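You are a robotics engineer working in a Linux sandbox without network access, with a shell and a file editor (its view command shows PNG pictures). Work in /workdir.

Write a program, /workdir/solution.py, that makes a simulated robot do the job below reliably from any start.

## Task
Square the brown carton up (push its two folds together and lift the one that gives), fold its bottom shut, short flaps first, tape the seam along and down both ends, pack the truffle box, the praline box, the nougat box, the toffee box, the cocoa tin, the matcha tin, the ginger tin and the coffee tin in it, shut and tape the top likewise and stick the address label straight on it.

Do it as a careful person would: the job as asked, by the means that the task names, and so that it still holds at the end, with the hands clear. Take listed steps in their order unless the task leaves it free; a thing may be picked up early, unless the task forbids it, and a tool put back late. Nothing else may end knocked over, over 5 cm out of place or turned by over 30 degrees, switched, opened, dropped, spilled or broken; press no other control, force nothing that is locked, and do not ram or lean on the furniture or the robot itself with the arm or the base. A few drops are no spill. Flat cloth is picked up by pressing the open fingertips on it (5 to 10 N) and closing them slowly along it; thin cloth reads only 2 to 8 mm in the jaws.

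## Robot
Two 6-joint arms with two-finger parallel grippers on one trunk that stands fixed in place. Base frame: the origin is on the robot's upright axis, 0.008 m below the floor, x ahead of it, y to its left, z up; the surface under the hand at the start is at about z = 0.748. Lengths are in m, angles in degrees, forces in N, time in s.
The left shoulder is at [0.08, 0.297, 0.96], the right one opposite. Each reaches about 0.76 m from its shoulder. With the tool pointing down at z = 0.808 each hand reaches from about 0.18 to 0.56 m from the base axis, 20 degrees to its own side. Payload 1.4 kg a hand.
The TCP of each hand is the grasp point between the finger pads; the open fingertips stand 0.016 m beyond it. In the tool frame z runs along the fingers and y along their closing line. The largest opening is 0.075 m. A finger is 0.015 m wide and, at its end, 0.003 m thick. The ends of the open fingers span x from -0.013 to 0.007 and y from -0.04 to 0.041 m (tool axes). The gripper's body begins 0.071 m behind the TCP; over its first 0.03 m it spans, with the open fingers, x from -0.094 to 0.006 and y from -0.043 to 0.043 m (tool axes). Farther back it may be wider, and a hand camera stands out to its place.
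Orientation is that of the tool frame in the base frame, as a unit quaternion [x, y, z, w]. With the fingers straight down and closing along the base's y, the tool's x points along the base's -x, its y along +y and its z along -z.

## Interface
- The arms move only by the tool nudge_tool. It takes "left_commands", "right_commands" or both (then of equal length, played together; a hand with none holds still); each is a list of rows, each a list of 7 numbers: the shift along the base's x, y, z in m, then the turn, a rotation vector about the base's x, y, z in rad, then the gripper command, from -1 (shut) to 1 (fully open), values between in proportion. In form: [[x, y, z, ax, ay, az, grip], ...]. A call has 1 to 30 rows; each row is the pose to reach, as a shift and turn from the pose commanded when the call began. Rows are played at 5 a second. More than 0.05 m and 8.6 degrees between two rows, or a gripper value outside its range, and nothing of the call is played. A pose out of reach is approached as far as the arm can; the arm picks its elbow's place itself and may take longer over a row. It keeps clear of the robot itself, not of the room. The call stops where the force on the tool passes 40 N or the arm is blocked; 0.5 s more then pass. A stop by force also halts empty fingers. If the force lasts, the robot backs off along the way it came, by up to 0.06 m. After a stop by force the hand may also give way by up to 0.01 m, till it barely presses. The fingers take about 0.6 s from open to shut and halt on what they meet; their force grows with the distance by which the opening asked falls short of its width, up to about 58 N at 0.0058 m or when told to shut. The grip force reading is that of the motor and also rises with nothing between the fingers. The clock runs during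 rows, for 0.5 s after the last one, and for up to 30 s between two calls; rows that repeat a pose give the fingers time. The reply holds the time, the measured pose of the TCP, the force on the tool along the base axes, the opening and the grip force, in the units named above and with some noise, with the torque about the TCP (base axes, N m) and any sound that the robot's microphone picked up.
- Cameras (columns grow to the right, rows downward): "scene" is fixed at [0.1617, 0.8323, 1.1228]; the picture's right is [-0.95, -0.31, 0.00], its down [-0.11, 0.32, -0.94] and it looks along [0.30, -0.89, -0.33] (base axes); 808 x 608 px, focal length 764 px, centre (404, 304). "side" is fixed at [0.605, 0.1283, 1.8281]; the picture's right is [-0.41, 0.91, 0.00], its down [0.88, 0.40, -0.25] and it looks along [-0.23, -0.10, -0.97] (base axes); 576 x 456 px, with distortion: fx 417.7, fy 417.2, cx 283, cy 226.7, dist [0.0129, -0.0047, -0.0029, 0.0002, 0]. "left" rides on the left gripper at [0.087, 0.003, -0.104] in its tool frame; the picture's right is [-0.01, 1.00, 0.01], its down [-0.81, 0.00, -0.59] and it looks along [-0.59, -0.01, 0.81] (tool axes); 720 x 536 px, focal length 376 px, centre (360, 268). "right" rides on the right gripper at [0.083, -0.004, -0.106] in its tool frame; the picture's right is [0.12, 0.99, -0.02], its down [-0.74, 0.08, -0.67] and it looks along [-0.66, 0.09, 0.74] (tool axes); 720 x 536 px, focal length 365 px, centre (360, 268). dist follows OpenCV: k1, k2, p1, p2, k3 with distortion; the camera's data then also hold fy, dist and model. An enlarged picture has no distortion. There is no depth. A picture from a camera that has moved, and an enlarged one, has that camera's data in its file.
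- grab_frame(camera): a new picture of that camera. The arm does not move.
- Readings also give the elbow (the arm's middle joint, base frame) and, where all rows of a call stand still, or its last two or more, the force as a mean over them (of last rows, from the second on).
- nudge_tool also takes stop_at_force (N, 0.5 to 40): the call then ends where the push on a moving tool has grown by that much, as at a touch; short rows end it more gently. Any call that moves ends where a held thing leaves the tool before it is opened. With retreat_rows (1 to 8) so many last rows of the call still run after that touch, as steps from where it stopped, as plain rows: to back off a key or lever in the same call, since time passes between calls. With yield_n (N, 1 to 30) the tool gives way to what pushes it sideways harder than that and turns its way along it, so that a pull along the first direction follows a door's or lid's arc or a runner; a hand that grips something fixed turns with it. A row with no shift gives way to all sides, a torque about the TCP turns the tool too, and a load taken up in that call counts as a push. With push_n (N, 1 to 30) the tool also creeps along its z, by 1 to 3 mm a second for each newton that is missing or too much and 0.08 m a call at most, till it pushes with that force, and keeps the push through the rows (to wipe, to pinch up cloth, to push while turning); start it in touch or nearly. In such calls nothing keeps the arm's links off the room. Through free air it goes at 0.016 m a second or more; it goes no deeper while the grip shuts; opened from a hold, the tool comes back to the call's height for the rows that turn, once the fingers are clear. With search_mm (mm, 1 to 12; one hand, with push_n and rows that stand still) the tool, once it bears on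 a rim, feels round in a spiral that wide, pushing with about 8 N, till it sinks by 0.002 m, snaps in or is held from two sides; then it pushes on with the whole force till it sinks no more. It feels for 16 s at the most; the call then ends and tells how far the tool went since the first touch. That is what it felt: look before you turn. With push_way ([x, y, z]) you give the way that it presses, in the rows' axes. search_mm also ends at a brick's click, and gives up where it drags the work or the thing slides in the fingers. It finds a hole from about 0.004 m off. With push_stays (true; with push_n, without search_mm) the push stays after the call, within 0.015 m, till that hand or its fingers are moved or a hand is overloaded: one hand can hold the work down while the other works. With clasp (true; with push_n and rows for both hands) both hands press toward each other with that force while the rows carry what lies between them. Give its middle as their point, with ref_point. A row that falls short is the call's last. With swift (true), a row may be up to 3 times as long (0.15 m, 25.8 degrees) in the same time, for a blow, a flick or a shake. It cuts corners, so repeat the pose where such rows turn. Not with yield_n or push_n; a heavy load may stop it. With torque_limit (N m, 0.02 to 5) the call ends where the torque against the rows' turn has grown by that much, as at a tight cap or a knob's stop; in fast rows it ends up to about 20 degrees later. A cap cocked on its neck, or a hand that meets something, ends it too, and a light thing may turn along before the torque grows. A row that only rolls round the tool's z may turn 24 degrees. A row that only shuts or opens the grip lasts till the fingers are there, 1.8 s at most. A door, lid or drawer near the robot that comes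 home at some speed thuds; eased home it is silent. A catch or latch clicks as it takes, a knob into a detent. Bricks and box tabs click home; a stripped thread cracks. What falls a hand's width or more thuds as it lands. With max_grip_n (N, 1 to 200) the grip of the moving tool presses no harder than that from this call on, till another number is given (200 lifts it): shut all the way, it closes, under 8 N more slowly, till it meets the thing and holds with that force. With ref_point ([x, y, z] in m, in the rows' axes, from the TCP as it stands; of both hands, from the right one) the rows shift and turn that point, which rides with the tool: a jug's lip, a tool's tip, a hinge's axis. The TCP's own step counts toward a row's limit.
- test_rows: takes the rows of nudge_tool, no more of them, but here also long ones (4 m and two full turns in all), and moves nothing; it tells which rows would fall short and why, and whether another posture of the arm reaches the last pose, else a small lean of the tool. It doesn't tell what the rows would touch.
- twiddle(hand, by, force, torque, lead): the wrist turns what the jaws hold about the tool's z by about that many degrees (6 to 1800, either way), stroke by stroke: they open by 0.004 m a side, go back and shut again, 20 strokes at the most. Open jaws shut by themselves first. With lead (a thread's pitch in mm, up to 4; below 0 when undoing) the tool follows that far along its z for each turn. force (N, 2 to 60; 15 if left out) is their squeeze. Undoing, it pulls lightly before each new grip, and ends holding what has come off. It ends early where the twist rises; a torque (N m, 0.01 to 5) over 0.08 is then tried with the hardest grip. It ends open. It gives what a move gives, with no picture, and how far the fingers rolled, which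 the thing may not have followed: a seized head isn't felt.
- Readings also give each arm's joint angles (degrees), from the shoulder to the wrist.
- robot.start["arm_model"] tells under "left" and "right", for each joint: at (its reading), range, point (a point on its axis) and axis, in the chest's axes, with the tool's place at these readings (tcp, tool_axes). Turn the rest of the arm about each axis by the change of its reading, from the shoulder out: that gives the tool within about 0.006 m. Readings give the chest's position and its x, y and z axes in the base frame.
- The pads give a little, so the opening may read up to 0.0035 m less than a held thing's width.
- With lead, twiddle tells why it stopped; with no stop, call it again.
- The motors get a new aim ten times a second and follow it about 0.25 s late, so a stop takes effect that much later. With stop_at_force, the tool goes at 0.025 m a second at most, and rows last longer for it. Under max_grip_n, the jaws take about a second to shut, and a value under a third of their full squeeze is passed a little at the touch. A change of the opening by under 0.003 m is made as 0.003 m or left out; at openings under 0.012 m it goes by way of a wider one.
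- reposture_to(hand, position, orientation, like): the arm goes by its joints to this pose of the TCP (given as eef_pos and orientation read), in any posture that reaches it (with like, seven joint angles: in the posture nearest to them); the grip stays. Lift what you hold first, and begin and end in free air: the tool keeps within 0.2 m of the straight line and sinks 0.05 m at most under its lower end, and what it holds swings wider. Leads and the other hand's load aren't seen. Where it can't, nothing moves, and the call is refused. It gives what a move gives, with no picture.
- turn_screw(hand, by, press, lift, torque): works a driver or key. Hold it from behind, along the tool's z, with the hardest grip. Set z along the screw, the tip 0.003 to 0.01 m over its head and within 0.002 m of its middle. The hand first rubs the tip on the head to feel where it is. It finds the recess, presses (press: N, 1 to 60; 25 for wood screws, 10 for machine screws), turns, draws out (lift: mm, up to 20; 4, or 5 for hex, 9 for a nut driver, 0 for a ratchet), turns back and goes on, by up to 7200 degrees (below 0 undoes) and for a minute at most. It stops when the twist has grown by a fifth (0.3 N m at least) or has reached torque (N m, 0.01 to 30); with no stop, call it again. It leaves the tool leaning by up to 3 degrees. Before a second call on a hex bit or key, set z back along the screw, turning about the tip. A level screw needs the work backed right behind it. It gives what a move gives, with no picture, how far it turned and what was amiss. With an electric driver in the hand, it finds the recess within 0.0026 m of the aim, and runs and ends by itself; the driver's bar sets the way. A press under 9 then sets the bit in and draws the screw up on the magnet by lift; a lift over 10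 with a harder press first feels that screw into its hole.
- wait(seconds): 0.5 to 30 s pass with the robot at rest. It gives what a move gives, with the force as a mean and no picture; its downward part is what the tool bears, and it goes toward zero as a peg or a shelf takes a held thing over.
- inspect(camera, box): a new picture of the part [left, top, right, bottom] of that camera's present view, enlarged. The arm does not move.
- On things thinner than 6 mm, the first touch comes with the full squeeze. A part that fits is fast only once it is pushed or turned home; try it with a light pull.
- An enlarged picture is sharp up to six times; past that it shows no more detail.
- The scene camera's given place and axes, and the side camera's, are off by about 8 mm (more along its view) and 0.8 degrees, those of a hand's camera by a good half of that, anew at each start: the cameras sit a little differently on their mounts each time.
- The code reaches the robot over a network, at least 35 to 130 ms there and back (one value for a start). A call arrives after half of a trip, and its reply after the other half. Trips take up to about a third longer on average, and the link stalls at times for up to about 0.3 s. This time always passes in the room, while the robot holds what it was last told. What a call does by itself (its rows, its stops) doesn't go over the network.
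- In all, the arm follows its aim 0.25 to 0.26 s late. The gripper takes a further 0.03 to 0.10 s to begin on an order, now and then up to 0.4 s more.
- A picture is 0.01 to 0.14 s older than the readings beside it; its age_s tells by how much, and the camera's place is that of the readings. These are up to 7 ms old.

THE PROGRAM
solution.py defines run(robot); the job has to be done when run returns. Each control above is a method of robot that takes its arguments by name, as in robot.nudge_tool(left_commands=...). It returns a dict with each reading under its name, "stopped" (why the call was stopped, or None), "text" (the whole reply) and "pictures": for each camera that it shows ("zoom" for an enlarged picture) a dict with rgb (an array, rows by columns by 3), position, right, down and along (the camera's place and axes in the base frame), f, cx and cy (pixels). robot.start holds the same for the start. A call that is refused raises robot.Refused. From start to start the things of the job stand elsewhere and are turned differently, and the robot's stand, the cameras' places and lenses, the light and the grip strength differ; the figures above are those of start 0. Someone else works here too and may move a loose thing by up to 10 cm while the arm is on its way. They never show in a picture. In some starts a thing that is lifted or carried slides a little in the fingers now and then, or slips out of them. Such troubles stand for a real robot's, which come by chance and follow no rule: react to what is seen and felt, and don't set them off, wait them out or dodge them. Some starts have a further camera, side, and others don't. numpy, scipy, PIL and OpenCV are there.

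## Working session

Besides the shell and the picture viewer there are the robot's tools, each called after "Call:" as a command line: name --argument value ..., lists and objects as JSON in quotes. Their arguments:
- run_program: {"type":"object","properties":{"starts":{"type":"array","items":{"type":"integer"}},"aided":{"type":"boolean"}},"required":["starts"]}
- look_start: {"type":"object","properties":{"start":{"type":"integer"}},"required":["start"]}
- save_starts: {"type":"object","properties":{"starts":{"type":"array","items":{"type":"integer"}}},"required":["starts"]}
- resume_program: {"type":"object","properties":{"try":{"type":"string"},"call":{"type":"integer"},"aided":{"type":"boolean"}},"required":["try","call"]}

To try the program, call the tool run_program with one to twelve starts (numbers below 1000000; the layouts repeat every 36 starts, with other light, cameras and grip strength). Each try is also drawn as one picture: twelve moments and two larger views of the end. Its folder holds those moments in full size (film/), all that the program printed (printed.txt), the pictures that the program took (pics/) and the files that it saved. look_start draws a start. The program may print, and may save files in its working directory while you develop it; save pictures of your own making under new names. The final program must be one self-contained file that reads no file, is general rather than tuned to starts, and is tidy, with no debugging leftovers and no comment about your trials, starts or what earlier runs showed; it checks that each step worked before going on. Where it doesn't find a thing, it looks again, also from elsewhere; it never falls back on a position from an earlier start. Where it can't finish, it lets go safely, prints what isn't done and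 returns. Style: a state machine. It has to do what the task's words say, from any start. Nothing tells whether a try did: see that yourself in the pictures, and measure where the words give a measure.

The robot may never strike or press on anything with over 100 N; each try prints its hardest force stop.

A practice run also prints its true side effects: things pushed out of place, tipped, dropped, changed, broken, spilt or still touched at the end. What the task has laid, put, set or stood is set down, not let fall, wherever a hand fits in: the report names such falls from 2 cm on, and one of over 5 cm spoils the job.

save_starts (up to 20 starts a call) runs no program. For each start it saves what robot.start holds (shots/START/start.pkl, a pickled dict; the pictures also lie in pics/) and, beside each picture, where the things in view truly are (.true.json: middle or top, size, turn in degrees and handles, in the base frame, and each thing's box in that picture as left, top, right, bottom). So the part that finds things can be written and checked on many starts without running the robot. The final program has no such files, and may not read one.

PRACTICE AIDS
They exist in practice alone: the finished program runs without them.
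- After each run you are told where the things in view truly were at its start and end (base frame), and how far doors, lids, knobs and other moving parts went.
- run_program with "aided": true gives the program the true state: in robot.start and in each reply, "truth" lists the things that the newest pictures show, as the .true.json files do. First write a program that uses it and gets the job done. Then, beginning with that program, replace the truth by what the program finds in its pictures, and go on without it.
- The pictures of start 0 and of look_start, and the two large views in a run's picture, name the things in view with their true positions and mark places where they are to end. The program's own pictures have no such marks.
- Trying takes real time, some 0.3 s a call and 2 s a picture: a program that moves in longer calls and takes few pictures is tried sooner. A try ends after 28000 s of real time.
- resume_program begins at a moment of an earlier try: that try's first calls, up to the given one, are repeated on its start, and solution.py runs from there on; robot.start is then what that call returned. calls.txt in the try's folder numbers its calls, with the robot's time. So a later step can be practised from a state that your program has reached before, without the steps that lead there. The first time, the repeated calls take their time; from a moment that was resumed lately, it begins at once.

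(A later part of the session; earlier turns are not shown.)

```bash
cd /workdir && cat src/7_cell.py
```

```text
# ---------------------------------------------------------------- knowing where things are

TABLE_ABOUT = .745


def check(condition, trouble):
    if not condition:
        raise Trouble(trouble)


def spread(Q, first, count):
    """So many postures that differ most from each other, in a short order."""
    chosen = [first]
    for _ in range(count):
        chosen.append(Q[np.min([np.linalg.norm((Q - q) * (1, 1, 1, 1, 1.3, .6), axis=1) for q in chosen], 0).argmax()])
    order = [chosen.pop(0)]
    while chosen:
        order.append(chosen.pop(int(np.argmin([np.abs(q - order[-1]).max() for q in chosen]))))
    return order[1:]


def raised(arm, yaw, lean=0, out=.27, z=1.):
    """A pose well above the table, at a bearing from the arm's base."""
    return Pose(vec(*arm.chain.base[:2], z) + heading(yaw) * out, rot(Z, yaw) @ rot(Y, -lean) @ DOWN)


class Cell(Rig):
    """The robot, with what it has seen of the things around it."""

    def __init__(self, robot):
        super().__init__(robot, robot.start['arm_model'])
        self.goods, self.gun, self.feeder, self.card = all_goods(), Gun('tape gun'), Feeder('label feeder'), Card('card')
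        self.table, self.carton, self.likely, self.unknown = None, None, [], []
        self.views, self.scene_error, self.doubts = [], Pose(), 0
        self.mounts = {arm: View(robot.start['pictures'][arm.name], [], arm).mount for arm in self.arms}

    def loose(self):
        """The things that stand on the table and may be put elsewhere."""
        things = [good for good in self.goods if not good.packed] + [self.gun]
        return [thing for thing in things if thing.pose and thing not in (self.left.held, self.right.held)]

    def fixed(self):
        return [block for thing in (self.table, self.feeder, self.card) if thing.pose for block in thing.blocks()]

    def blocks(self, *without):
        things = [thing for thing in self.loose() + [self.carton] if thing not in without]
        return self.fixed() + self.unknown + [block for thing in things for block in thing.blocks()]

    def look(self, arm=None):
        """A new picture from a hand's camera, or from the scene camera."""
        camera = arm.name if arm else 'scene'
        view = View(self.call('grab_frame', camera=camera)['pictures'][camera], self.arms, arm)
        if not arm:
            view.pose = view.given @ self.scene_error
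        return view

    def screens(self):
        """What may hide the small things."""
        return self.carton.solids() + (self.card.solids(self.card.pose) if self.card.pose else [])

    def peer(self, arm=None):
        """A new picture for finding small things."""
        view = self.look(arm)
        view.hide_behind(self.screens())
        return view

    def viewpoints(self, arm, target, distances, blocks, steep=.5):
        """Postures in which the hand's camera sees a point over its fingers."""
        mount = self.mounts[arm]
        sight = mount.R @ unit(vec(0, -.25, 1))
        R = ATTITUDES[(ATTITUDES @ sight)[:, 2] < -steep]
        P = np.vstack([target - R @ (mount.p + sight * distance) for distance in distances])
        Q, margin = arm.chain.solve_all(P, np.tile(R, (len(distances), 1, 1)))
        Q = Q[margin > 10]
        Q = Q[self.space(arm, blocks, Arm.FULL, bool(self.other(arm).held)).gaps(Q) > .018] if len(Q) else Q
        check(len(Q), f'the {arm.name} hand finds no place to look from')
        return Q

    def aim_camera(self, arm, target, cost):
        """Bring a hand to the posture of least cost from which it sees a point."""
        self.move(arm, arm.chain.pose(min(self.viewpoints(arm, target, (.22, .3), self.blocks()), key=cost)), Arm.FULL)

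    def overview(self):
        """Pictures of the whole table."""
        views, low = [], [Block(Pose((.6, 0, TABLE_ABOUT)), (.45, .9, .11))]
        for how in [(yaw, 0, .3, 1.) for yaw in (35, 0, -35)] + [(yaw, 15, .32, 1.08) for yaw in (-30, -5, 25)]:
            self.travel({arm: raised(arm, *how) for arm in self.arms}, low, Arm.FULL)
            views += [self.look(arm) for arm in self.arms]
        return views + [self.look()], low

    def calibrate(self):
        """Find the flat carton, look at it from many postures and work out the errors of arms and cameras from that."""
        views, low = self.overview()
        brown, sheet = votes(views, BROWN, TABLE_ABOUT), oblong(-1, 1, -1, 1) * (LONG + SHORT, WALL + 2 * FLAP) / 2
        place, yaw, score = seek([(brown, filled(sheet * .95), 1), (brown, border(sheet * 1.12), -.5)], range(-150, -29, 3))
        check(score > .5, 'the flat carton is not in sight')
        low += [Block(Pose((place[0] + .37, 0, .9)), (.2, .6, .17)), Block(Pose((.5, place[1] * .7, 1)), (.5, .015, .5))]
        tours = [spread(self.viewpoints(arm, place + vec(0, arm.side * .06, TABLE_ABOUT), (.26, .31, .36), low, .55), arm.q, 8)
                 for arm in self.arms]
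        for postures in zip(*tours):
            self.travel({arm: arm.chain.pose(q) for arm, q in zip(self.arms, postures)}, low[:2])
            views += [self.look(arm) for arm in self.arms]

        def cameras(x):
            errors = dict(zip(self.arms, x[4:34].reshape(2, -1)))
            return [v.arm.camera(v.read_q, v.mount, errors[v.arm]) if v.arm else v.given @ twist(x[34:]) for v in views]

        flat_carton, doubt = Carton(corner=2), np.r_[np.radians([1, .7, .7, 2, 2, 3]), np.repeat([.007, .004, .007], 3)]
        fit = Fit(lambda x: flat_carton.placed(x[:3], x[3], True).solids(), np.r_[place[:2], TABLE_ABOUT, yaw, np.zeros(36)],
                  np.r_[.03, .03, .015, 5, doubt, doubt, .006, .006, [.012] * 4], views, (45, 30, 18, 10, 6, 4, 3), 16, cameras)
        check(fit.share > .5, 'the pictures of the flat carton do not agree')
        for arm, errors in zip(self.arms, fit.x[4:34].reshape(2, -1)):
            arm.calibrate(errors)
        for view, pose in zip(views, cameras(fit.x)):
            view.pose = pose
        self.scene_error, self.carton = twist(fit.x[34:]), flat_carton.placed(fit.x[:3], fit.x[3], True)
        self.table = Table(views, fit.x[2])
        return views

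    def in_sight(self, views, height):
        """The cells of the table over which two pictures show this height."""
        points = CELLS + Z * (self.table.z + height)
        return (self.table.inside(CELLS) > -.03) & (sum(view.shows(points, view.project(points)) for view in views) > min(len(views) - 1, 1))

    def find(self, thing, views, allowed=True):
        """Seek a thing on the table. A good is sought where nothing else stands."""
        allowed = allowed & (self.table.inside(CELLS) > -.03)
        if isinstance(thing, Good):
            allowed &= self.in_sight(views, .02)
            for block in [block for other in self.loose() if other.name != thing.name for block in other.blocks()]:
                allowed &= block.distance(CELLS + Z * (self.table.z + .02)) > .012
        return thing.find(views, self.table.z, allowed)

    def tour(self, arm, target):
        """Pictures of a point from four sides."""
        for q in spread(self.viewpoints(arm, target, (.32, .4), self.blocks()), arm.q, 4):
            self.move(arm, arm.chain.pose(q), Arm.FULL)
            yield self.peer(arm)

    def review_goods(self):
        """Look the goods over, and follow those that have got elsewhere."""
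        goods, self.unknown = [thing for thing in self.loose() if thing is not self.gun], []
        views = [*self.tour(self.left, np.mean([good.pose.p for good in goods], 0)), self.peer()] if goods else []
        for good in goods:
            trial, near = copy(good), np.linalg.norm((CELLS - good.pose.p)[..., :2], axis=2) < .14
            if (trial.refine(views, good.pose) or self.find(trial, views, near)) and norm(trial.pose.p - good.pose.p) > .01:
                good.pose, good.lying = trial.pose, trial.lying

    def search(self, thing, arm, around):
        """Look for a thing from several sides, around a point and then on toward the carton."""
        views = []
        for target in np.linspace(around, self.carton.foot, 3, endpoint=False):
            for view in self.tour(arm, target):
                views += [view] if views else [view, self.peer()]
                if len(views) > 2 and self.find(thing, views):
                    return
            thing.upset = True
        raise Trouble(f'the {thing.name} is not to be found')

    def relocate(self, thing, arm, guess):
        """Measure a thing from a hand, and search for it if it is not near a guess. Tells whether it was."""
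        thing.pose = guess
        there = thing.refine([self.peer(arm)], guess)
        if not there:
            self.search(thing, arm, guess.p)
        return there

    def confirm(self, thing, arm):
        """Measure a thing from the hand that is about to take it. Returns how it lies against where it was thought to."""
        thought = thing.pose
        check(self.relocate(thing, arm, thought), f'the {thing.name} was not where it had been')
        check(norm(thing.pose.p - thought.p) < .015 and angle(thing.pose.R, thought.R) < 12, f'the {thing.name} has shifted')
        return thing.pose @ thought.inv()

    def fit_carton(self, views, guess, handicap=0.):
        """How well the pictures bear out a carton near a guess (over 1 where they do), that carton and the cameras' places."""
        def carton(x):
            return guess.changed(None, x[4], **dict(zip(guess.folds, x[5:]))).placed(x[:3], x[3], guess.lying)

        fit = Fit(lambda x: carton(x).solids(), [*guess.middle[:2], self.table.z, guess.pose.yaw, guess.corner, *guess.folds.values()],
                  [.02, .02, .002, 8, .01 if guess.closed else 12, 6, 6, 6, 6], views, (36, 24, 16, 10, 6, 4, 3))
        return fit.overlap(BROWN) + .4 * fit.share - handicap, carton(fit.x), fit.cameras

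    def seek_carton(self, views, carton):
        """Guesses of such a carton anywhere on the table, standing or lying."""
        rigid, guesses = carton.closed or min(carton.folds.values()) > 45, []
        for lying, corner in ((False, 90), (True, 90))[:1 + carton.closed] if rigid else ((False, 80), (True, 75), (True, 35), (True, 3)):
            model = carton.changed(None, corner).placed(vec(0, 0, 0), 0, lying)
            high = model.points().max(0)
            brown, outline = votes(views, BROWN, self.table.z + high[2] * .6), oblong(-1, 1, -1, 1) * high[:2]
            probes, allowed = [(brown, filled(outline * .85), 1), (brown, border(outline * 1.2), -.5)], self.in_sight(views, high[2] * .6)
            for yaws in np.arange(-180, 0, 6).reshape(5 if corner > 45 else 3, -1):
                place, yaw, _ = seek(probes, yaws, allowed)
                guesses.append(model.placed(place + Z * self.table.z, carton.pose.yaw + wrap(yaw - carton.pose.yaw, 180), lying))
        return guesses

    def best_carton(self, views, guesses):
        """The best fit from these guesses. While none is good, the carton is tried turned, and sought elsewhere."""
        def best(cartons, *fits, handicap=0.):
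            return max([*fits, *(self.fit_carton(views, carton, handicap) for carton in cartons)], key=lambda fit: fit[0])

        def turned(carton):
            return [carton.placed(carton.foot, carton.pose.yaw + turn, carton.lying) for turn in (0, -25, 25, -50, 50)]

        def elsewhere():
            return [carton for kind in {guess.closed: guess for guess in guesses[::-1]}.values() for carton in self.seek_carton(views, kind)]

        fit = best(guesses)
        for more in (lambda: turned(guesses[0]), elsewhere, lambda: turned(fit[1])):
            if fit[0] < 1.13:
                fit = best(more(), fit)
        for side in fit[1].folds:
            low, high = np.percentile([guess.folds[side] for guess in guesses], (0, 100))
            if high - low > 10:
                fit = best([fit[1].changed(**{side: fold}) for fold in np.arange(low, min(high - 5, 65), 14)], fit, handicap=.04)
        return fit

    def see_carton(self, *others):
        """Look at the carton from both sides and measure it, beginning at the thought state and at other likely ones."""
        carton, arms = self.carton, [arm for arm in self.arms if not arm.held]
        for outward, enough in ((-5, 1.04), (20, 1), (5, .97)):
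            target, halos, goals = carton.points().mean(0), [guess.halo() for guess in (carton, *others)], {}
            blocks = self.blocks() + halos[:1] + [Block(Pose((.5, np.clip(target[1], -.08, .08), 1)), (.5, .03, .5))]
            for arm in arms:
                Q, usual = self.viewpoints(arm, target, (.36, .42), blocks), arm.solve(raised(arm, arm.side * outward, 20, .3, 1.1))[0]
                goals[arm] = arm.chain.pose(Q[np.linalg.norm((Q - usual) * (2, 1, 1, 1, 1, .5), axis=1).argmin()])
            self.travel(goals, self.blocks(), Arm.FULL, shunned=halos)
            *_, scene = views = [self.look(arm) for arm in arms] + [self.look()]
            scene.doubt = scene.doubt * (1 + len(arms))
            quality, carton, cameras = self.best_carton(views, list(dict.fromkeys((self.carton, carton, *others))))
            if quality > enough:
                self.carton, self.views, self.scene_error = carton, views, scene.given.inv() @ cameras[scene]
                scene.pose = cameras[scene]
                return carton
        raise Trouble('the carton is not to be made out')

    def confirm_carton(self, hand=None, within=.016):
        """With the hands where they are, make sure that the carton has stayed in its place. Returns it as one of them sees it.

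        A difference that comes again after a new measurement lies with the cameras, so more is allowed then.
        """
        views = {arm: self.look(arm) for arm in (*self.arms, None) if not arm or arm.held is not self.gun}
        quality, carton, cameras = self.fit_carton(list(views.values()), self.carton)
        if quality < .95 - .07 * self.doubts or np.abs(carton.points() - self.carton.points())[:, :2].max() > within + .006 * self.doubts:
            self.doubts += 1
            raise Trouble('the carton has shifted')
        self.doubts, carton = 0, carton.changed(views[hand].pose @ cameras[views[hand]].inv() @ carton.pose)
        return carton.placed(vec(*carton.foot[:2], self.table.z), carton.pose.yaw, carton.lying)

    def move(self, arm, pose, opening=None, swept=None):
        """Bring one hand to a pose. The other one makes way if it is idle. The gun may sag, so it passes the feeder high up."""
        other, goals = self.other(arm), {arm: pose}
        swept = swept or arm.balls(arm.solve(pose)[0], arm.hand(opening))
        if not other.busy and gap_between(swept, other.balls())[0] < .02:
            goals[other] = raised(other, other.side * 35)
        sag = [Block(block.pose + Z * .08, block.half) for block in self.feeder.blocks()] if arm.held is self.gun else []
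        self.travel(goals, self.blocks(), {arm: opening}, shunned=sag)

    def approach(self, *steps, opening=None):
        """Bring hands to where their steps begin."""
        if len(steps) == 1:
            self.move(steps[0].arm, steps[0].aims[0].pose, opening, steps[0].swept)
        else:
            self.travel({step.arm: step.aims[0].pose for step in steps}, self.blocks(), opening)
        self.settle(*(step.arm for step in steps))
```

```bash
cd /workdir && sed -n 1,110p src/6_plans.py; grep -n "^def \|^class " src/6_plans.py
```

```text
# ---------------------------------------------------------------- choosing how a hand does a step

def attitudes(step, steepest=90):
    """Tool axes that point down or lean up to so far, with every roll."""
    return np.array([rot(heading(toward), lean) @ DOWN @ rot(Z, roll) for lean in range(0, steepest + 1, step)
                     for toward in np.linspace(0, 360, max(1, round(360 / step * sin(lean))), endpoint=False)
                     for roll in range(0, 360, step)])


DOWN, NOWHERE = frame(-Z, -X), np.zeros((0, 4))
ATTITUDES = attitudes(15)
PAD = vec(-.003, 0, .006)
FINGER_TIP = np.array([(x, y, .016) for x in (-.013, .007) for y in (-.0023, .0023)])


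def touch(point, R, way, force=0):
    """The shut fingertips bear on a point, with the corner or edge that is foremost along a way."""
    ahead = FINGER_TIP @ (way @ R)
    at = FINGER_TIP[ahead > ahead.max() - 1e-4].mean(0)
    return Aim(tip_at(point, R, at), way * force, None, at)


def ease(gap):
    """1 for a gap that is ample, 0 for one that is too tight."""
    return np.minimum(gap / .015 + .3, 1)


class Step:
    """One hand's way through a step. Its merit is 1 at best, and 0 or less where it can't be done."""

    def __init__(self, merit=-1., arm=None, aims=(), hand=None):
        self.merit, self.arm, self.aims, self.hand = merit, arm, aims, hand

    @cached_property
    def balls(self):
        return self.arm.balls(np.array([self.arm.solve(aim.pose)[0] for aim in self.aims]), self.hand)

    @property
    def swept(self):
        """Centres and radii of all the room that the arm needs on the way."""
        centres, radii = self.balls
        return centres.reshape(1, -1, 3), np.tile(radii, len(centres))


class Plan:
    """All the ways (a cost and aims each) in which a hand could do a step, in a frame that is placed later."""

    def __init__(self, ways, opening=0, near=(), load=None):
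        costs, self.ways = zip(*ways)
        self.P, self.R = (np.array([[getattr(aim.pose, part) for aim in way] for way in self.ways]) for part in 'pR')
        self.hand, self.near = hand_balls(opening), near
        room = np.ones(len(costs))
        for block in near:
            centres = self.P[:, :, None] + self.hand[:, :3] @ self.R.swapaxes(2, 3)
            room = np.minimum(room, ease((block.distance(centres) - self.hand[:, 3])[..., 8:].min((1, 2))))
        self.kept = np.flatnonzero(room > 0)
        self.P, self.R, self.room, self.worth = (k[self.kept] for k in (self.P, self.R, room, np.exp(-np.array(costs))))
        self.hand = self.hand if load is None else np.vstack([self.hand, load])

    def best(self, arm, frames, blocks, other=None, least=0.):
        """The best way for an arm, with the plan's frame in one place or in one for each aim."""
        frames = frames if isinstance(frames, list) else [frames] * self.P.shape[1]
        p, R = np.array([f.p for f in frames]), np.array([f.R for f in frames])
        Q, margin = arm.chain.solve_all(((R @ self.P[..., None])[..., 0] + p).reshape(-1, 3), (R @ self.R).reshape(-1, 3, 3))
        Q, bound = Q.reshape(-1, len(frames), 6), np.minimum(margin.reshape(-1, len(frames)).min(1) / 16, self.room)
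        order, space, chosen = np.argsort(-bound * self.worth), Space(arm.chain, self.hand, blocks, other), None
        for start in range(0, len(order), 12):
            some = order[start:start + 12]
            if bound[some[0]] * self.worth[some[0]] <= least:
                break
            gaps = space.gaps(Q[some].reshape(-1, 6)).reshape(len(some), -1).min(1)
            centres, radii = arm.chain.balls(Q[some].reshape(-1, 6), NOWHERE)
            centres = (centres.reshape(len(some), len(frames), -1, 3) - p[:, None]) @ R
            for block in self.near:
                gaps = np.minimum(gaps, (block.distance(centres) - radii).min((1, 2)))
            merits = np.minimum(bound[some], ease(gaps)) * self.worth[some]
            if merits.max() > least:
                least, chosen = float(merits.max()), self.ways[self.kept[some[merits.argmax()]]]
        return Step(least, arm, [aim.within(f) for aim, f in zip(chosen, frames)], self.hand) if chosen else Step()


def finest(steps):
    return max(steps, key=lambda step: step.merit)


def pick_best(choices, merit, enough=1.):
    """Of (worth, choice) pairs, the choice for which worth times merit(choice, least) is most, or None."""
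    best, chosen = 0, None
    for worth, choice in sorted(choices, key=lambda pair: -pair[0]):
        if worth * enough <= best * 1.05:
            break
        value = worth * min(merit(choice, best / worth), enough)
        if value > best + 1e-6:
            best, chosen = value, choice
    return chosen


# ---------------------------------------------------------------- the ways of each step

OPENING = ((9, 18), (18, 15), (30, 9), (45, 6), (60, 4), (75, 3), (90, 2.5))
BENDING = (90, 100, 110, 120, 130, 138)


@cache
def squaring_plan(side, off, start):
    """The frame lies on the table under the left fold, x toward the right one.

    The aims: over the table, beside the fold, at it, through the corner angles of OPENING, then those of BENDING.
5:def attitudes(step, steepest=90):
18:def touch(point, R, way, force=0):
25:def ease(gap):
30:class Step:
47:class Plan:
84:def finest(steps):
88:def pick_best(choices, merit, enough=1.):
107:def squaring_plan(side, off, start):
134:def sliding_plan(side, across, corner, lying, closed, *folds):
160:def pressing_plan(side, middle):
172:def pinch_plan(side, corner, leads):
187:def edge_plan(side, start=0):
203:def keeping_plan(end, side):
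215:def squeeze_plan(side):
229:def shutting_plan():
244:def dab_plan(*points):
250:def gun_grip(reverse):
256:def gun_plan(reverse):
261:def nudging_plan(far):
267:def rolling(grip, x, z, pitch, force=(0, 0, 0)):
279:def taping_plan(first=0):
288:def pivot_plan(side):
307:def good_grip(tilt, short=0.):
313:def dragging_plan():
321:def picking_plan(square, tilt, short=0., askew=False):
330:def righting_plan():
337:def packing_plan(tilt, x, y, z, square):
357:def label_grip(skew, turn, dip=0):
363:def label_plan(skew, turn, laying):
```

```bash
cd /workdir && cat src/4_things.py
```

```text
# ---------------------------------------------------------------- the things on the table

class Table:
    """The table top, with its frame at the near left corner."""
    WIDTH = 1.275

    def __init__(self, views, height):
        dark, w = votes(views, DARK, height), self.WIDTH
        edges = [np.vstack([line((-d, 0), (-d, -w)), line((0, d), (.25, d)), line((0, -w - d), (.25, -w - d))]) for d in (.01, -.01)]
        place, yaw, self.score = seek([(dark, edges[0], 1), (dark, edges[1], -1)], range(-15, 16))
        self.z, self.pose = height, flat(place + Z * height, yaw)

    def inside(self, points):
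        """How far points lie within the edges."""
        x, y, _ = np.moveaxis(self.pose.inv() @ points, -1, 0)
        return np.minimum(x, np.minimum(-y, y + self.WIDTH))

    def blocks(self, sunk=0):
        return [Block(self.pose @ Pose((.4, -self.WIDTH / 2, -.1 - sunk)), (.41, self.WIDTH / 2 + .01, .1))]


class Thing:
    """Something that stands upright, with its frame at its foot."""
    SURE, BORNE_OUT, TURN = .65, .33, 4

    def __init__(self, name):
        self.name, self.pose, self.upset = name, None, False

    def find(self, views, height, allowed):
        """Seek it all over the allowed part of the table."""
        place, yaw, score = seek(self.probes(lambda colour, z: votes(views, colour, height + z)), self.YAWS, allowed)
        return score > self.SURE and self.refine(views, flat(place + Z * height, yaw))

    def refine(self, views, guess):
        """Measure it near a guess. Tells how well the pictures bear it out: 0 if it is not there."""
        fit = Fit(lambda x: self.solids(flat(x[:3], x[3])), [*guess.p, guess.yaw], (.01, .01, .0015, self.TURN), views, step=6)
        there = fit.share > self.BORNE_OUT and fit.count > 12
        if there:
            self.pose = flat(fit.x[:3], fit.x[3])
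        return fit.share * there

    def balls(self, pose):
        return np.column_stack([pose @ self.BALLS[:, :3], self.BALLS[:, 3]])


class Good(Thing):
    """A box or tin to be packed. If it has fallen on its side, its lid faces along x."""
    HEIGHT, WEIGHT, WIDTHS, BALANCE, BALLS = .0365, .4, (.03, .068), vec(0, 0, .018), np.array([(0, 0, .018, .028)])
    OUTLINE, ON_SIDE, TURN, SURE = oblong(-.023, .023, -.023, .023), Pose((-HEIGHT / 2, 0, .0232), rot(Y, 90)), 15, .5

    def __init__(self, name, colour, lying=False):
        super().__init__(name)
        self.colour, self.packed, self.lying = colour, False, lying

    @property
    def square(self):
        return self.lying or isinstance(self, Box)

    def body(self, pose):
        return pose @ self.ON_SIDE if self.lying else pose

    def probes(self, votes_at):
        top = votes_at(self.colour, self.HEIGHT - .004)
        return [(votes_at(self.colour, .015), filled(self.OUTLINE * .7), .7), (top, border(self.OUTLINE * .8), .5),
                (top, border(self.OUTLINE * 1.35), -.5), (top, disc(0, 0, .05), -.3)]

    def find(self, views, height, allowed):
        """One that may have been upset is also sought lying."""
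        self.lying = False
        best = super().find(views, height, allowed)
        if self.upset:
            place, turn, score = seek(Good.probes(self, lambda colour, z: votes(views, colour, height + z)), Box.YAWS, allowed)
            for lying, yaw in [(False, turn)] + [(True, turn + more) for more in (0, 45, 90, 135)] if score > .4 else ():
                trial = type(self)(self.name, self.colour, lying)
                merit = trial.refine(views, flat(place + Z * height, yaw)) - .06 * lying
                if merit > best:
                    best, self.pose, self.lying = merit, trial.pose, lying
            if self.lying and self.printed(views, -1) > self.printed(views, 1):
                self.pose = self.pose @ flat((0, 0, 0), 180)
        return best

    def printed(self, views, end):
        """Above 0 if an end of the lying good is seen to bear print, as its lid does; below 0 if it is seen to be plain."""
        points, normal = self.body(self.pose) @ np.insert(filled(disc(0, 0, .013)), 2, self.HEIGHT * (end > 0), 1), self.pose.R[:, 0] * end
        seen = [view for view in views if unit(view.pose.p - points[0]) @ normal > .4 and view.shows(points, view.project(points)).all()]
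        return sum(np.clip(view.colours(view.project(points)).std(0).max() / .08, 0, 2) - 1 for view in seen)


class Box(Good):
    YAWS = range(0, 90, 10)

    def solids(self, pose):
        return [Solid(self.body(pose), self.OUTLINE, 0, .036, self.colour)]

    def blocks(self):
        return [Block(self.body(self.pose) @ Pose(Z * .018), (.023, .023, .018))]


class Tin(Good):
    """A band of paper hides the colour of half its side."""
    YAWS, SURE, BORNE_OUT = (0,), .65, .22

    def probes(self, votes_at):
        lid, body = votes_at(CREAM, self.HEIGHT), votes_at(self.colour, self.HEIGHT - .007)
        return [(lid, filled(disc(0, 0, .012)), .6), (lid, disc(0, 0, .028), -.4), (body, disc(0, 0, .021), .7),
                (votes_at(self.colour, .012), disc(0, 0, .01), .3), (body, disc(0, 0, .045), -.7)]

    def solids(self, pose):
        body = Solid(self.body(pose), disc(0, 0, .0233), 0, .037, self.colour)
        return [body] if self.lying else [body, Solid(pose, disc(0, 0, .018, 16), .037, .0372, CREAM)]

    def blocks(self):
        return [Block(self.body(self.pose) @ flat(Z * .0185, yaw), (.0215, .0125, .0185)) for yaw in (0, 60, 120)]


def all_goods():
    return [Box('truffle box', Colour((148, 188), (.33, 2))), Box('praline box', Colour((200, 235), (.4, 2))),
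            Box('nougat box', Colour((315, 357), (.3, .8))), Box('toffee box', Colour((16, 37), (.6, 2))),
            Tin('cocoa tin', RED), Tin('matcha tin', Colour((62, 105), (.38, 2))),
            Tin('ginger tin', Colour((32, 54), (.55, 2))), Tin('coffee tin', Colour(light=(-1, .36)))]


class Gun(Thing):
    """The tape gun, lying on its side: x runs from the handle to the nose."""
    YAWS, WIDTHS = range(-180, 180, 5), (.012, .03)
    ROLLER, ROLLER_RADIUS, BALANCE, WEIGHT = vec(.1422, -.052, .03), .0115, vec(.015, 0, .029), 4.4
    HANDLE, ROLL, HUB = oblong(-.153, -.024, -.0279, -.0071), disc(.036, .0095, .0537, 28), disc(.036, .0095, .0373, 24)
    BALLS = np.array([(*p, .029, .028) for p in disc(.038, .009, .028, 8)]
                     + [(.1422, -.052, z, .0115) for z in (.012, .029, .044)]
                     + [(x, y, z, r) for x, y, r in ((.122, -.036, .012), (.1, -.04, .014)) for z in (.014, .041)]
                     + [(x, -.0175, .027, .014) for x in np.linspace(-.141, -.03, 6)])

    def probes(self, votes_at):
        red, amber, handle = votes_at(RED, .052), votes_at(AMBER, .045), votes_at(RED, .03)
        return [(red, filled(disc(.036, .0095, .03)), .5), (amber, disc(.036, .0095, .047), .5),
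                (handle, line((-.145, -.0175), (-.03, -.0175)), .7)]

    def solids(self, pose):
        return [Solid(pose, self.ROLL, .003, .052, AMBER), Solid(pose, self.HUB, .052, .0525, RED),
                Solid(pose, self.HANDLE, .0125, .043, RED), Solid(pose, oblong(.08, .154, -.064, -.02), 0, .056)]

    def blocks(self):
        return [Block(self.pose @ flat((.036, .0095, .027), yaw), (.05, .029, .027)) for yaw in (0, 60, 120)] + [
            Block(self.pose @ Pose((.118, -.04, .027)), (.036, .024, .027)),
            Block(self.pose @ Pose((-.085, -.0175, .022)), (.069, .011, .022))]


class Feeder(Thing):
    """The label feeder. Its frame lies under the middle of the label, x away from the label's free end."""
    YAWS, HEIGHT = range(-180, 180, 5), .075

    def probes(self, votes_at):
        white = votes_at(WHITE, self.HEIGHT)
        rim = np.vstack([line((0, .047), (.075, .047)), line((.075, .047), (.075, -.047)), line((.075, -.047), (0, -.047))])
        return [(white, filled(oblong(-.045, .025, -.028, .028)), .6), (white, border(oblong(-.06, .04, -.042, .042)), -.4),
                *((votes_at(colour, self.HEIGHT - .005), rim, .3) for colour in (NAVY, DARK))]

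    def solids(self, pose):
        return Label('').solids(pose + Z * self.HEIGHT) + [Solid(pose, oblong(-.025, .092, -.06, .06), 0, self.HEIGHT - .002, DARK)]

    def blocks(self):
        return [Block(self.pose @ Pose((.033, 0, .037)), (.059, .06, .037))]


class Label(Thing):
    """The address label. Its balls are the room that it takes as it hangs from the jaws."""
    WEIGHT, WIDTHS, BALANCE, TURN = 0, (-1, .005), vec(0, 0, 0), 8
    BALLS = np.array([(x, y, z, .014) for x, z in ((0, -.005), (.035, -.02)) for y in (-.02, .02)])

    def solids(self, pose):
        return [Solid(pose, oblong(-.05, .031, -.0325, .0325), 0, .0003, WHITE)]


class Card(Thing):
    """The instruction card that leans behind the work, with its frame in the middle of its lower edge."""
    YAWS, SURE = range(-40, 41, 2), .5

    def probes(self, votes_at):
        cream = votes_at(CREAM, 0)
        ends = [line((.01, side * .235), (.01, side * .26)) for side in (1, -1)]
        return [(cream, filled(oblong(.01, .04, -.21, .21)), 1), (cream, line((-.012, -.22), (-.012, .22)), -.5),
                (cream, np.vstack(ends), -.3)]

    def solids(self, pose):
        return [Solid(pose @ Pose(R=rot(Y, -60)), oblong(0, .3, -.21, .21), 0, .001, CREAM)]

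    def blocks(self):
        return [Block(self.pose @ Pose(R=rot(Y, -60)) @ Pose((.15, 0, -.08)), (.155, .215, .082))]
```

```bash
cd /workdir && sed -n 158,171p src/6_plans.py; sed -n 242,335p src/6_plans.py; cat dev/dry.py
```

```text
@cache
def pressing_plan(side, middle):
    """Like sliding_plan, for the flat carton: the shut fingertips press on it, on their side of a line across it."""
    def way(x, y, R):
        aim = touch(vec(x, y, 2 * BOARD), R, -Z)
        return [aim + Z * .035, aim + Z * .01, aim] + [aim.exerting(-Z * 7)] * 5

    xs = [x for x in middle - side * vec(.08, .13) if abs(x) < .18]
    return Plan(((1.3 + R[2, 2] + abs(y) - abs(x - middle) * 2.3, way(x, y, R)) for x, y, R in product(xs, (-.08, 0, .08), attitudes(20, 40))),
                0, [Block(Pose(X * middle), (.005, .2, .3))])


@cache

@cache
def dab_plan(*points):
    """In the carton's frame: the shut fingertips come down on one of these points of its top, not so flat that they dig in."""
    return Plan(((.7 * (1 + R[2, 2]) + abs(R[2, 0]) * .2 + max(abs(R[2, 1]) - .62, 0) * 8, [touch(vec(*p, BOARD), R, -Z)])
                 for p in points for R in attitudes(15, 60)), 0, Carton(folds=SHUT).blocks())


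def gun_grip(reverse):
    """The tool on the gun's handle; reversed, its camera is on the side of the roll."""
    return Pose((-.045 if reverse else -.065, -.0175, .026), frame(sin(20) * X - cos(20) * Z, X if reverse else -X))


@cache
def gun_plan(reverse):
    return Plan([(0, [Aim(gun_grip(reverse) + Z * .06), Aim(gun_grip(reverse))])], .045)


@cache
def nudging_plan(far):
    """In the gun's frame: the fingertips come down behind the roll and push it ahead."""
    return Plan((1 + R[2, 2] + abs(R[0, 0]) / 4, [touch(vec(x, .016, z), R, X) for x, z in ((-.035, .08), (-.035, .03), (far - .018, .03))])
                for R in attitudes(15, 30) if R[0, 2] > .1 and abs(R[0, 0]) < .5)


def rolling(grip, x, z, pitch, force=(0, 0, 0)):
    """In the carton's frame: the gun's roller on the line of the seam, the gun pitched about it."""
    R = rot(Y, pitch + 90) @ rot(X, 90)
    return Aim(tip_at(vec(x, 0, z), R, Gun.ROLLER) @ grip, force, None, grip.inv() @ Gun.ROLLER)


AT_WALL, ON_TOP, TAB = LONG / 2 + BOARD + Gun.ROLLER_RADIUS, BOARD + Gun.ROLLER_RADIUS, .058
TAPING = ((AT_WALL + .03, -.053, 10), (AT_WALL, -.053, 10), (AT_WALL, .01, 10), (.06, ON_TOP, 0), (0, ON_TOP, -10),
          (-.05, ON_TOP, -25), (-.1, ON_TOP, -52), (-AT_WALL, .005, -55), (-AT_WALL, -.06, -55), (-AT_WALL - .03, -.06, -34))


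@cache
def taping_plan(first=0):
    grip = gun_grip(True)
    return Plan([(0, [rolling(grip, *k) for k in TAPING[first:]])], .02, load=Gun('').balls(grip.inv()))


PIVOT = vec(0, -.055, -.04)


@cache
def pivot_plan(side):
    """The frame lies amid the two fingertips that hold the carton by its end walls. They come beside it, touch it, then press.

    They bear on a corner, for the carton to swing about, but not on their narrow edges, which are slippery.
    """
    inward = X * side

    def way(R):
        aim = touch(-inward * (LONG / 2 + BOARD), R, inward)
        return [aim + inward * -.02, aim + inward * .006] + [aim.exerting(inward * 9 + Z * .5)] * 7

    ways = ((max(abs(abs(R[0, 0]) - .3) - .05, 0) * 2 + .1 - .1 * R[0, 2] * side, way(R))
            for R in ATTITUDES if R[0, 2] * side > .3 and abs(R[0, 0]) < max(abs(R[0, 1]) * .85, .35))
    return Plan(ways, 0, [Block(Pose(), (LONG / 2, .2, .2))])


OFF_MIDDLE = .005


def good_grip(tilt, short=0.):
    """The tool on a good, tilted about the jaws' closing line."""
    return tip_at(vec(-short, 0, Good.HEIGHT - np.interp(abs(tilt), (20, 30), (.007, .011))), rot(Y, -tilt) @ DOWN, PAD)


@cache
def dragging_plan():
    """The frame lies amid a good's top, x away from the arm: the shut fingers hook over its far rim and draw it nearer."""
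    return Plan((tilt / 25 + abs(roll) / 150, [touch(vec(x, 0, z), rot(Y, -tilt) @ DOWN @ rot(Z, roll), -Z, force)
                                               for x, z, force in ((.028, .02, 0), (.032, -.003, 4), (-.005, -.003, 4))])
                for tilt, roll in product(range(45, 70, 3), range(-90, 91, 15)))


@cache
def picking_plan(square, tilt, short=0., askew=False):
    """In a good's frame: from above to the grip. A box is taken by its faces, unless that may be askew."""
    grip = good_grip(tilt, short)
    yaws = range(0, 360, 90 if square and not askew else 10)
    return Plan(((square * abs(wrap(yaw, 90)) / 25, [Aim(pose).within(flat((0, 0, 0), yaw)) for pose in (grip.back(.02) + Z * .035, grip)])
                 for yaw in yaws), .066)


@cache
def righting_plan():
    """In a lying good's frame: the jaws take it aslant, from the side of its lid, so that they can stand it up."""
    grips = [Good.ON_SIDE @ good_grip(tilt, .006) @ tip_at(PAD, rot(Z, roll), PAD) for tilt, roll in ((50, 0), (40, 180))]
    return Plan(((0, [Aim(grip.back(.02) + Z * .04), Aim(grip)]) for grip in grips), .066)


"""Dry run: ideal robot, beliefs are true."""
from u import *
import u, traceback
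class Fake:
    class Refused(Exception): pass
    def __init__(s,n):
        s.start=dict(start_of(n)); s.t=0
        s.P={h:Pose(s.start[h+'_eef_pos'],Rotation.from_quat(s.start[h+'_orientation']).as_matrix()) for h in ('left','right')}; s.w={h:.075 for h in s.P}
    def nudge_tool(s,**k):
        r=dict(stopped=None,text='heard: rip')
        for h in s.P:
            if h+'_commands' in k:
                c=k[h+'_commands'][-1]; n=len(k[h+'_commands'])
                s.P[h]=Pose(s.P[h].p+c[:3],expm(c[3:6])@s.P[h].R); s.w[h]=(c[6]+1)/2*.075
            r.update({h+'_eef_pos':s.P[h].p,h+'_orientation':Rotation.from_matrix(s.P[h].R).as_quat(),h+'_ft_force':np.zeros(3),h+'_gripper_width':max(s.w[h],s.job.want.get(h,0)),h+'_gripper_force':0})
        s.t+=n*.2+.7
        return r
STIFFNESS[:]=1e6
Label.refine=lambda s,v,g: setattr(s,"pose",g) or True
class Dry(Job):
    def __init__(s,n,lay):
        s.want={}; f=Fake(n); f.job=s; super().__init__(f); s.lay=lay; s.out=[]
    def calibrate(s):
        L=s.lay; s.table=Table.__new__(Table); s.table.pose=flat(*L['table']); s.table.z=L['carton'][2]
        s.carton=Carton(corner=2).placed(L['carton'][:3],L['carton'][3],True); return []
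    def peer(s,arm=None): return s.look(arm)
    def find(s,t,views,*a): t.pose=flat((*s.lay[t.name.replace('tape ','').replace('label ','')][0][:2],s.table.z),s.lay[t.name.replace('tape ','').replace('label ','')][1]); return True
    def relocate(s,t,arm,g): t.pose=g; s.want.clear(); s.out.append('D'); return True
    def bare_spots(s): return 0
    def review_goods(s): list(s.tour(s.left,np.mean([g.pose.p for g in s.goods],0)))
    def look(s,arm=None):
        s.robot.t+=2; v=View.__new__(View); v.doubt=0; v.given=v.pose=Pose(); return v
    def fit_carton(s,views,guess,*a): return (1.3 if guess is s.carton else .5),guess,{v:Pose() for v in views}
    def confirm(s,t,arm):
        if t is not s.feeder and s.state!='return_gun' or t is s.gun and norm(t.pose.p-s.gun_home.p)>.01: s.want[arm.name]=.046 if isinstance(t,Good) else .02
        return Pose()
    def nudge_gun(s):
        s.gun.refine=lambda *a: True; s.out.append('N'); super().nudge_gun(); s.want.clear()
    def release(s,arm,o): s.want.pop(arm.name,0); super().release(arm,o)
    def approach(s,*steps,**k):
        s.low=min([s.low]+[st.merit for st in steps]); super().approach(*steps,**k)
    def shift_good(s,g,*a): s.out.append('g'); super().shift_good(g,*a)
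    def turn_gun(s,*a): super().turn_gun(*a); s.out.append('GUN%d(%.2f,%.2f,%.0f)'%(s.gun_turned,*s.gun.pose.p[:2],s.gun.pose.yaw))
    def slide(s,g): super().slide(g); s.out.append('S(%.2f,%.2f,%.0f)'%(*g.foot[:2],g.pose.yaw))
    def see_roller(s): return Z
    def carry_toward(s,*t): super().carry_toward(*t); s.out.append('C(%.2f,%.2f,%.0f)'%(*s.carton.pose.p[:2],s.carton.pose.yaw))
def dry(n,lay,tb=False):
    j=Dry(n%100,lay); t0=time.time(); last=None
    try:
        while j.state:
            if j.state!=last: j.low=1; t1=time.time(); last=j.state; k=0
            j.state=getattr(j,j.state)(); k+=1
            check(k<25,'loop')
            if j.state!=last: j.out.append('%s:%.1f'%(last,j.low)+('/%.0fs'%(time.time()-t1) if time.time()-t1>3 else ''))
        r='ok'
    except Trouble as e:
        r='FAIL %s: %s @%s'%(j.state,e,[f.name for f in traceback.extract_tb(e.__traceback__)][2:-1])
    print(n,r,'cpu %.0f sim %.0f'%(time.time()-t0,j.robot.t),' '.join(j.out),flush=True)
    return j
LAY=pickle.load(open('/workdir/dev/layouts.pkl','rb'))
if __name__=='__main__':
    for n in map(int,sys.argv[1:]) if sys.argv[1:] else LAY: dry(n,LAY[n])
```

```bash
cd /workdir && cat src/2_rig.py
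```

```text
# ---------------------------------------------------------------- moving the arms

class Trouble(Exception):
    """A step did not work."""


class Aim:
    """A way point: tool pose, the force to exert at a tool point there, and the jaws' opening (None: as before)."""

    def __init__(self, pose, force=(0, 0, 0), opening=None, at=TIP):
        self.pose, self.force, self.opening, self.at = pose, np.array(force, float), opening, at

    def __add__(self, shift):
        return Aim(self.pose + shift, self.force, self.opening, self.at)

    def exerting(self, force=(0, 0, 0), opening=None):
        return Aim(self.pose, force, opening, self.at)

    def within(self, frame):
        return Aim(frame @ self.pose, frame.R @ self.force, self.opening, self.at)

    def toward(self, other, s):
        pose = self.pose.toward(other.pose, s)
        start, end = self.pose @ other.at, other.pose @ other.at
        return Aim(tip_at(start + (end - start) * s, pose.R, other.at), self.force + (other.force - self.force) * s,
                   other.opening, other.at)


class Arm:
    FULL = .075
    MOST = np.radians([5, 5, 5, 14, 14, 8])

    def __init__(self, name, model, reading):
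        self.name, self.model, self.chest = name, model, Pose(reading['chest position'])
        self.chain = self.nominal = Chain(model, self.chest)
        self.side, self.errors = np.sign(self.chain.base[1]), np.zeros(15)
        self.held, self.grip, self.busy, self.adrift = None, None, False, False
        self.read(reading)
        self.opening = self.width
        self.restart()

    def calibrate(self, errors):
        """Take these errors into account: six joint offsets, the base's shift, the camera's shift and turn."""
        q = self.solve(self.aim.pose)[0] + errors[:6] - self.errors[:6]
        self.errors, self.chain = errors, Chain(self.model, self.chest + errors[6:9])
        self.aim = Aim(self.chain.pose(q), self.aim.force, None, self.aim.at)

    def camera(self, read_q, mount, errors=None):
        """Where the hand's camera truly is at these joint readings."""
        errors = self.errors if errors is None else errors
        return self.nominal.pose(read_q + errors[:6]) @ mount @ twist(errors[9:]) + errors[6:9]

    def read(self, reading):
        key = self.name + '_'
        self.read_pose = Pose(reading[key + 'eef_pos'], Rotation.from_quat(reading[key + 'orientation']).as_matrix())
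        self.read_q = self.nominal.solve(self.read_pose)[0]
        self.force = np.array(reading.get(key + 'mean force', reading[key + 'ft_force']))
        self.width, self.squeeze = reading[key + 'gripper_width'], reading[key + 'gripper_force']

    def restart(self):
        """After a stop the arm is told to stay where it is."""
        self.command, self.aim = self.read_pose, Aim(self.pose)
        self.relax()

    def relax(self):
        self.bias, self.shift = np.zeros(6), np.zeros(3)

    @property
    def q(self):
        return self.read_q + self.errors[:6]

    @property
    def pose(self):
        return self.chain.pose(self.q)

    def solve(self, pose):
        return self.chain.solve(pose)

    def reach(self, pose):
        return self.solve(pose)[1]

    def hand(self, opening=None):
        balls = hand_balls(self.width if opening is None else opening)
        return np.vstack([balls, self.held.balls(self.grip.inv())]) if self.held else balls

    def balls(self, Q=None, hand=None):
        """The room that the other arm has to leave to this one."""
        centres, radii = self.chain.balls(self.q if Q is None else Q, self.hand() if hand is None else hand)
        index = np.arange(len(radii)) - len(self.chain.link)
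        return centres, radii + np.select([index < 0, index < len(hand_balls(0))], (.03, .02))

    def row(self, aim):
        """The command that brings the soft arm, with its offsets, to an aim."""
        q = self.solve(aim.pose + self.shift)[0]
        forces = [(aim.force, aim.pose @ aim.at)]
        if self.held:
            forces.append((Z * self.held.WEIGHT, aim.pose @ self.grip.inv() @ self.held.BALANCE))
        strain = self.chain.strain(q, forces)
        return self.nominal.pose(np.clip(q + strain + self.bias - self.errors[:6], *(self.chain.limits + (.02, -.02)).T))

    def lag(self):
        """How far the tool's working point is from its aim."""
        return self.aim.pose @ self.aim.at - self.pose @ self.aim.at

    def correct(self):
        """Add to the joints' commands what they fell short by."""
        change = self.solve(self.aim.pose)[0] - self.q
        self.bias = (self.bias + change) / max(np.abs((self.bias + change) / self.MOST).max(), 1)

    def urge(self, shift):
        """Shift the commands from now on, without changing the aims."""
        self.shift = (self.shift + shift) / max(norm(self.shift + shift) / .04, 1)


class Rig:
    """Both arms and the cameras."""

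    def __init__(self, robot, model):
        self.robot, self.heard = robot, []
        self.left, self.right = self.arms = [Arm(name, model[name], robot.start) for name in ('left', 'right')]

    def other(self, arm):
        return self.right if arm is self.left else self.left

    def call(self, name, **arguments):
        try:
            reply = getattr(self.robot, name)(**arguments)
        except self.robot.Refused as refusal:
            raise Trouble(f'{name} was refused: {refusal}')
        self.heard += [line[7:] for line in reply['text'].split('\n') if line.startswith('heard: ')]
        if 'left_eef_pos' in reply:
            for arm in self.arms:
                arm.read(reply)
        return reply

    def play(self, rows, **options):
        """Play rows of aims, equally many for each arm. Returns why it stopped early, or None."""
        lists = {}
        for arm, aims in rows.items():
            lists[arm], opening, least = [], arm.opening, min(arm.reach(arm.pose), 0) - 1
            for aim in aims:
                if arm.reach(aim.pose) < least:
                    raise Trouble(f'the {arm.name} hand does not reach {np.round(aim.pose.p, 3)}')
                opening = opening if aim.opening is None else aim.opening
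                lists[arm].append((arm.row(aim), opening, aim))
        steps = [{arm: (arm.command, arm.opening, arm.aim) for arm in lists}]
        for row in zip(*lists.values()):
            last, row = steps[-1], dict(zip(lists, row))
            n = max(int(max(norm(row[a][0].p - last[a][0].p) / .048, angle(row[a][0].R, last[a][0].R) / 8.3)) for a in row)
            steps += [{a: (last[a][0].toward(row[a][0], (i + 1) / (n + 1)), *row[a][1:]) for a in row} for i in range(n + 1)]
        return self.send(steps[1:], options)

    def send(self, steps, options):
        """Send rows of (command, opening, aim). Card that springs away from open jaws stops a call, but is no reason to end."""
        while steps:
            part, arms = steps[:30], list(steps[0])
            for arm in arms:
                self.anchor(arm)
            commands = {arm.name + '_commands': [
                [*map(float, step[arm][0].p - arm.command.p), *map(float, rotvec(step[arm][0].R @ arm.command.R.T)),
                 float(np.clip(2 * step[arm][1] / Arm.FULL - 1, -1, 1))] for step in part] for arm in arms}
            reply = self.call('nudge_tool', **commands, **options)
            stopped = reply['stopped'] or ('out of reach' if 'out of reach' in reply['text'] else None)
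            loss = re.search(r'row (\d+) \((left|right) hand\): the held thing left', stopped or '')
            part = part[:max(int(loss[1]), 1)] if loss else part
            for arm in arms:
                (arm.command, arm.opening, arm.aim), arm.adrift = part[-1][arm], arm.adrift or bool(stopped)
            if stopped and not (loss and getattr(self, loss[2]).opening > .005):
                for arm in arms:
                    arm.restart()
                if loss and getattr(self, loss[2]).held:
                    raise Trouble(f'the {getattr(self, loss[2]).held.name} slipped from the jaws')
                return stopped
            steps = steps[len(part):]
        return None

    def anchor(self, arm):
        """After a stop, tell the arm its pose outright, so that the next rows start from a known one."""
        if arm.adrift:
            pose = arm.row(arm.aim)
            with suppress(Trouble):
                reply = self.call('reposture_to', hand=arm.name, position=pose.p.tolist(),
                                  orientation=Rotation.from_matrix(pose.R).as_quat().tolist())
                arm.command, arm.adrift = (arm.read_pose, True) if reply['stopped'] else (pose, False)

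    def go(self, ways, speed=.1, spin=30, hold=0, **options):
        """Move along straight lines through way points (poses or aims), the arms in step."""
        ways = {arm: [w if isinstance(w, Aim) else Aim(w) for w in (way if isinstance(way, list) else [way])]
                for arm, way in ways.items()}
        rows, last = {arm: [] for arm in ways}, {arm: arm.aim for arm in ways}
        for i in range(max(map(len, ways.values()))):
            aims = {arm: way[min(i, len(way) - 1)] for arm, way in ways.items()}
            seconds = max(max(norm(a.pose @ a.at - last[arm].pose @ a.at) / speed, angle(a.pose.R, last[arm].pose.R) / spin,
                              norm(a.force - last[arm].force) / 15) for arm, a in aims.items())
            n = max(1, math.ceil(seconds * 5 - .2))
            for arm, aim in aims.items():
                rows[arm] += [last[arm].toward(aim, (j + 1) / n) for j in range(n)]
            last = aims
        return self.play({arm: row + row[-1:] * hold for arm, row in rows.items()}, **options)

    def jaws(self, arm, opening, hold=2, **options):
        aim = arm.aim
        return self.play({arm: [Aim(aim.pose, aim.force, opening, aim.at)] * (1 + hold)}, **options)

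    def nip(self, arm, bent):
        """Close the jaws by degrees on a sheet that lies aslant between them, and go along as they bend it."""
        closing = ((0, .028), (0, .02), (0, .016), (.2, .016), (.4, .012), (.6, .012), (.75, .008), (.9, .004), *[(1, 0)] * 4)
        self.play({arm: [arm.aim.toward(bent, share).exerting(opening=opening) for share, opening in closing]}, max_grip_n=200)

    def settle(self, *arms, tolerance=.0015, tries=4):
        """Make up for friction and load until the tools are where they are aimed."""
        for attempt in range(tries):
            late = [arm for arm in arms if norm(arm.lag()) > tolerance + attempt * .0008]
            if not late:
                return
            for arm in late:
                arm.correct()
            self.play({arm: [arm.aim] * 2 for arm in late})

    def back_off(self, shifts, speed=.08):
        """Take the force off and shift the hands, toward their bases as far as their reach needs."""
        ways = {}
        for arm, shift in shifts.items():
            inward = unit((arm.chain.base - arm.aim.pose.p) * (1, 1, 0))
            aims = [arm.aim.exerting() + (shift + inward * d) for d in (0, .01, -.01, .02, -.02, .035, .05)]
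            ways[arm] = [arm.aim.exerting(), max(aims, key=lambda aim: min(arm.reach(aim.pose), 2))]
        return self.go(ways, speed)

    def space(self, arm, blocks, opening=None, other=True):
        return Space(arm.chain, arm.hand(opening), blocks, self.other(arm).balls() if other else None)

    def travel(self, goals, blocks, opening=None, margin=.02, shunned=()):
        """Bring the hands to poses by a free way: together where that is clear, else one after the other."""
        ends, openings = {}, opening if isinstance(opening, dict) else dict.fromkeys(goals, opening)
        for arm, pose in goals.items():
            ends[arm], reach = arm.solve(pose)
            if reach < 0:
                raise Trouble(f'the {arm.name} hand does not reach {np.round(pose.p, 3)}')
        rows = None
        if len(goals) == 2:
            spaces = {arm: self.space(arm, blocks, openings.get(arm), False) for arm in goals}
            ways = {arm: spaces[arm].route(arm.q, q, margin, shunned) for arm, q in ends.items()}
            if all(ways.values()):
                rows = {arm: joint_rows(spaces[arm], way) for arm, way in ways.items()}
                n = max(map(len, rows.values()))
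                rows = {arm: np.array(r + r[-1:] * (n - len(r))) for arm, r in rows.items()}
                gaps = gap_between(*(arm.balls(r) for arm, r in rows.items()))
                if gaps.min() < min(.03, gaps[0] - .002, gaps[-1] - .002):
                    rows = None
        if rows:
            return self.follow(rows, openings)
        waiting = list(goals)
        while waiting:
            for arm in waiting:
                space = self.space(arm, blocks, openings.get(arm))
                apart = gap_between(arm.balls(ends[arm]), space.other)[0] > (0 if waiting[1:] else -.035)
                way = space.route(arm.q, ends[arm], margin, shunned) if apart else None
                if way:
                    break
            else:
                raise Trouble(f'no free way for the {arm.name} hand')
            self.follow({arm: joint_rows(space, way)}, openings)
            waiting.remove(arm)

    def follow(self, rows, openings):
        for arm in rows:
            arm.relax()
        pause = 2 * any(openings.get(arm) is not None and openings[arm] < arm.width - .015 for arm in rows)
        stopped = self.play({arm: [Aim(arm.chain.pose(q), opening=openings.get(arm)) for q in [r[0]] * pause + list(r)] for arm, r in rows.items()})
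        ends = {arm: arm.chain.pose(r[-1]) for arm, r in rows.items()}
        if stopped and (stopped != 'out of reach' or any(norm(arm.pose.p - end.p) > .015 for arm, end in ends.items())):
            raise Trouble(f'an arm was stopped on its way: {stopped}')
        for arm, end in ends.items():
            arm.aim = Aim(end)


def joint_rows(space, way):
    """Rows along joint way points, slow at the ends, at corners and where there is little room."""
    parts = [np.linspace(a, b, int(np.abs(b - a).max() / .03) + 2)[1:] for a, b in zip(way, way[1:])]
    Q = np.vstack([way[0], *parts])
    poses, pace = [space.chain.pose(q) for q in Q], np.interp(space.gaps(Q), (.01, .03), (.35, 1))
    lengths = [max(norm(u.p - v.p) / .04, angle(u.R, v.R) / 8, np.abs(a - b).max() / .15) + 1e-6 for u, v, a, b in zip(poses, poses[1:], Q, Q[1:])]
    pace[np.cumsum([0, *map(len, parts)])] = .3
    far = np.cumsum([0, *lengths])
    pace = (pace + .4 * np.abs(far - far[:, None])).min(1)
    times = np.cumsum([0, *(lengths / pace[1:])])
    return list(np.transpose([np.interp(np.linspace(0, times[-1], int(times[-1]) + 2)[1:], times, joint) for joint in Q.T]))
```

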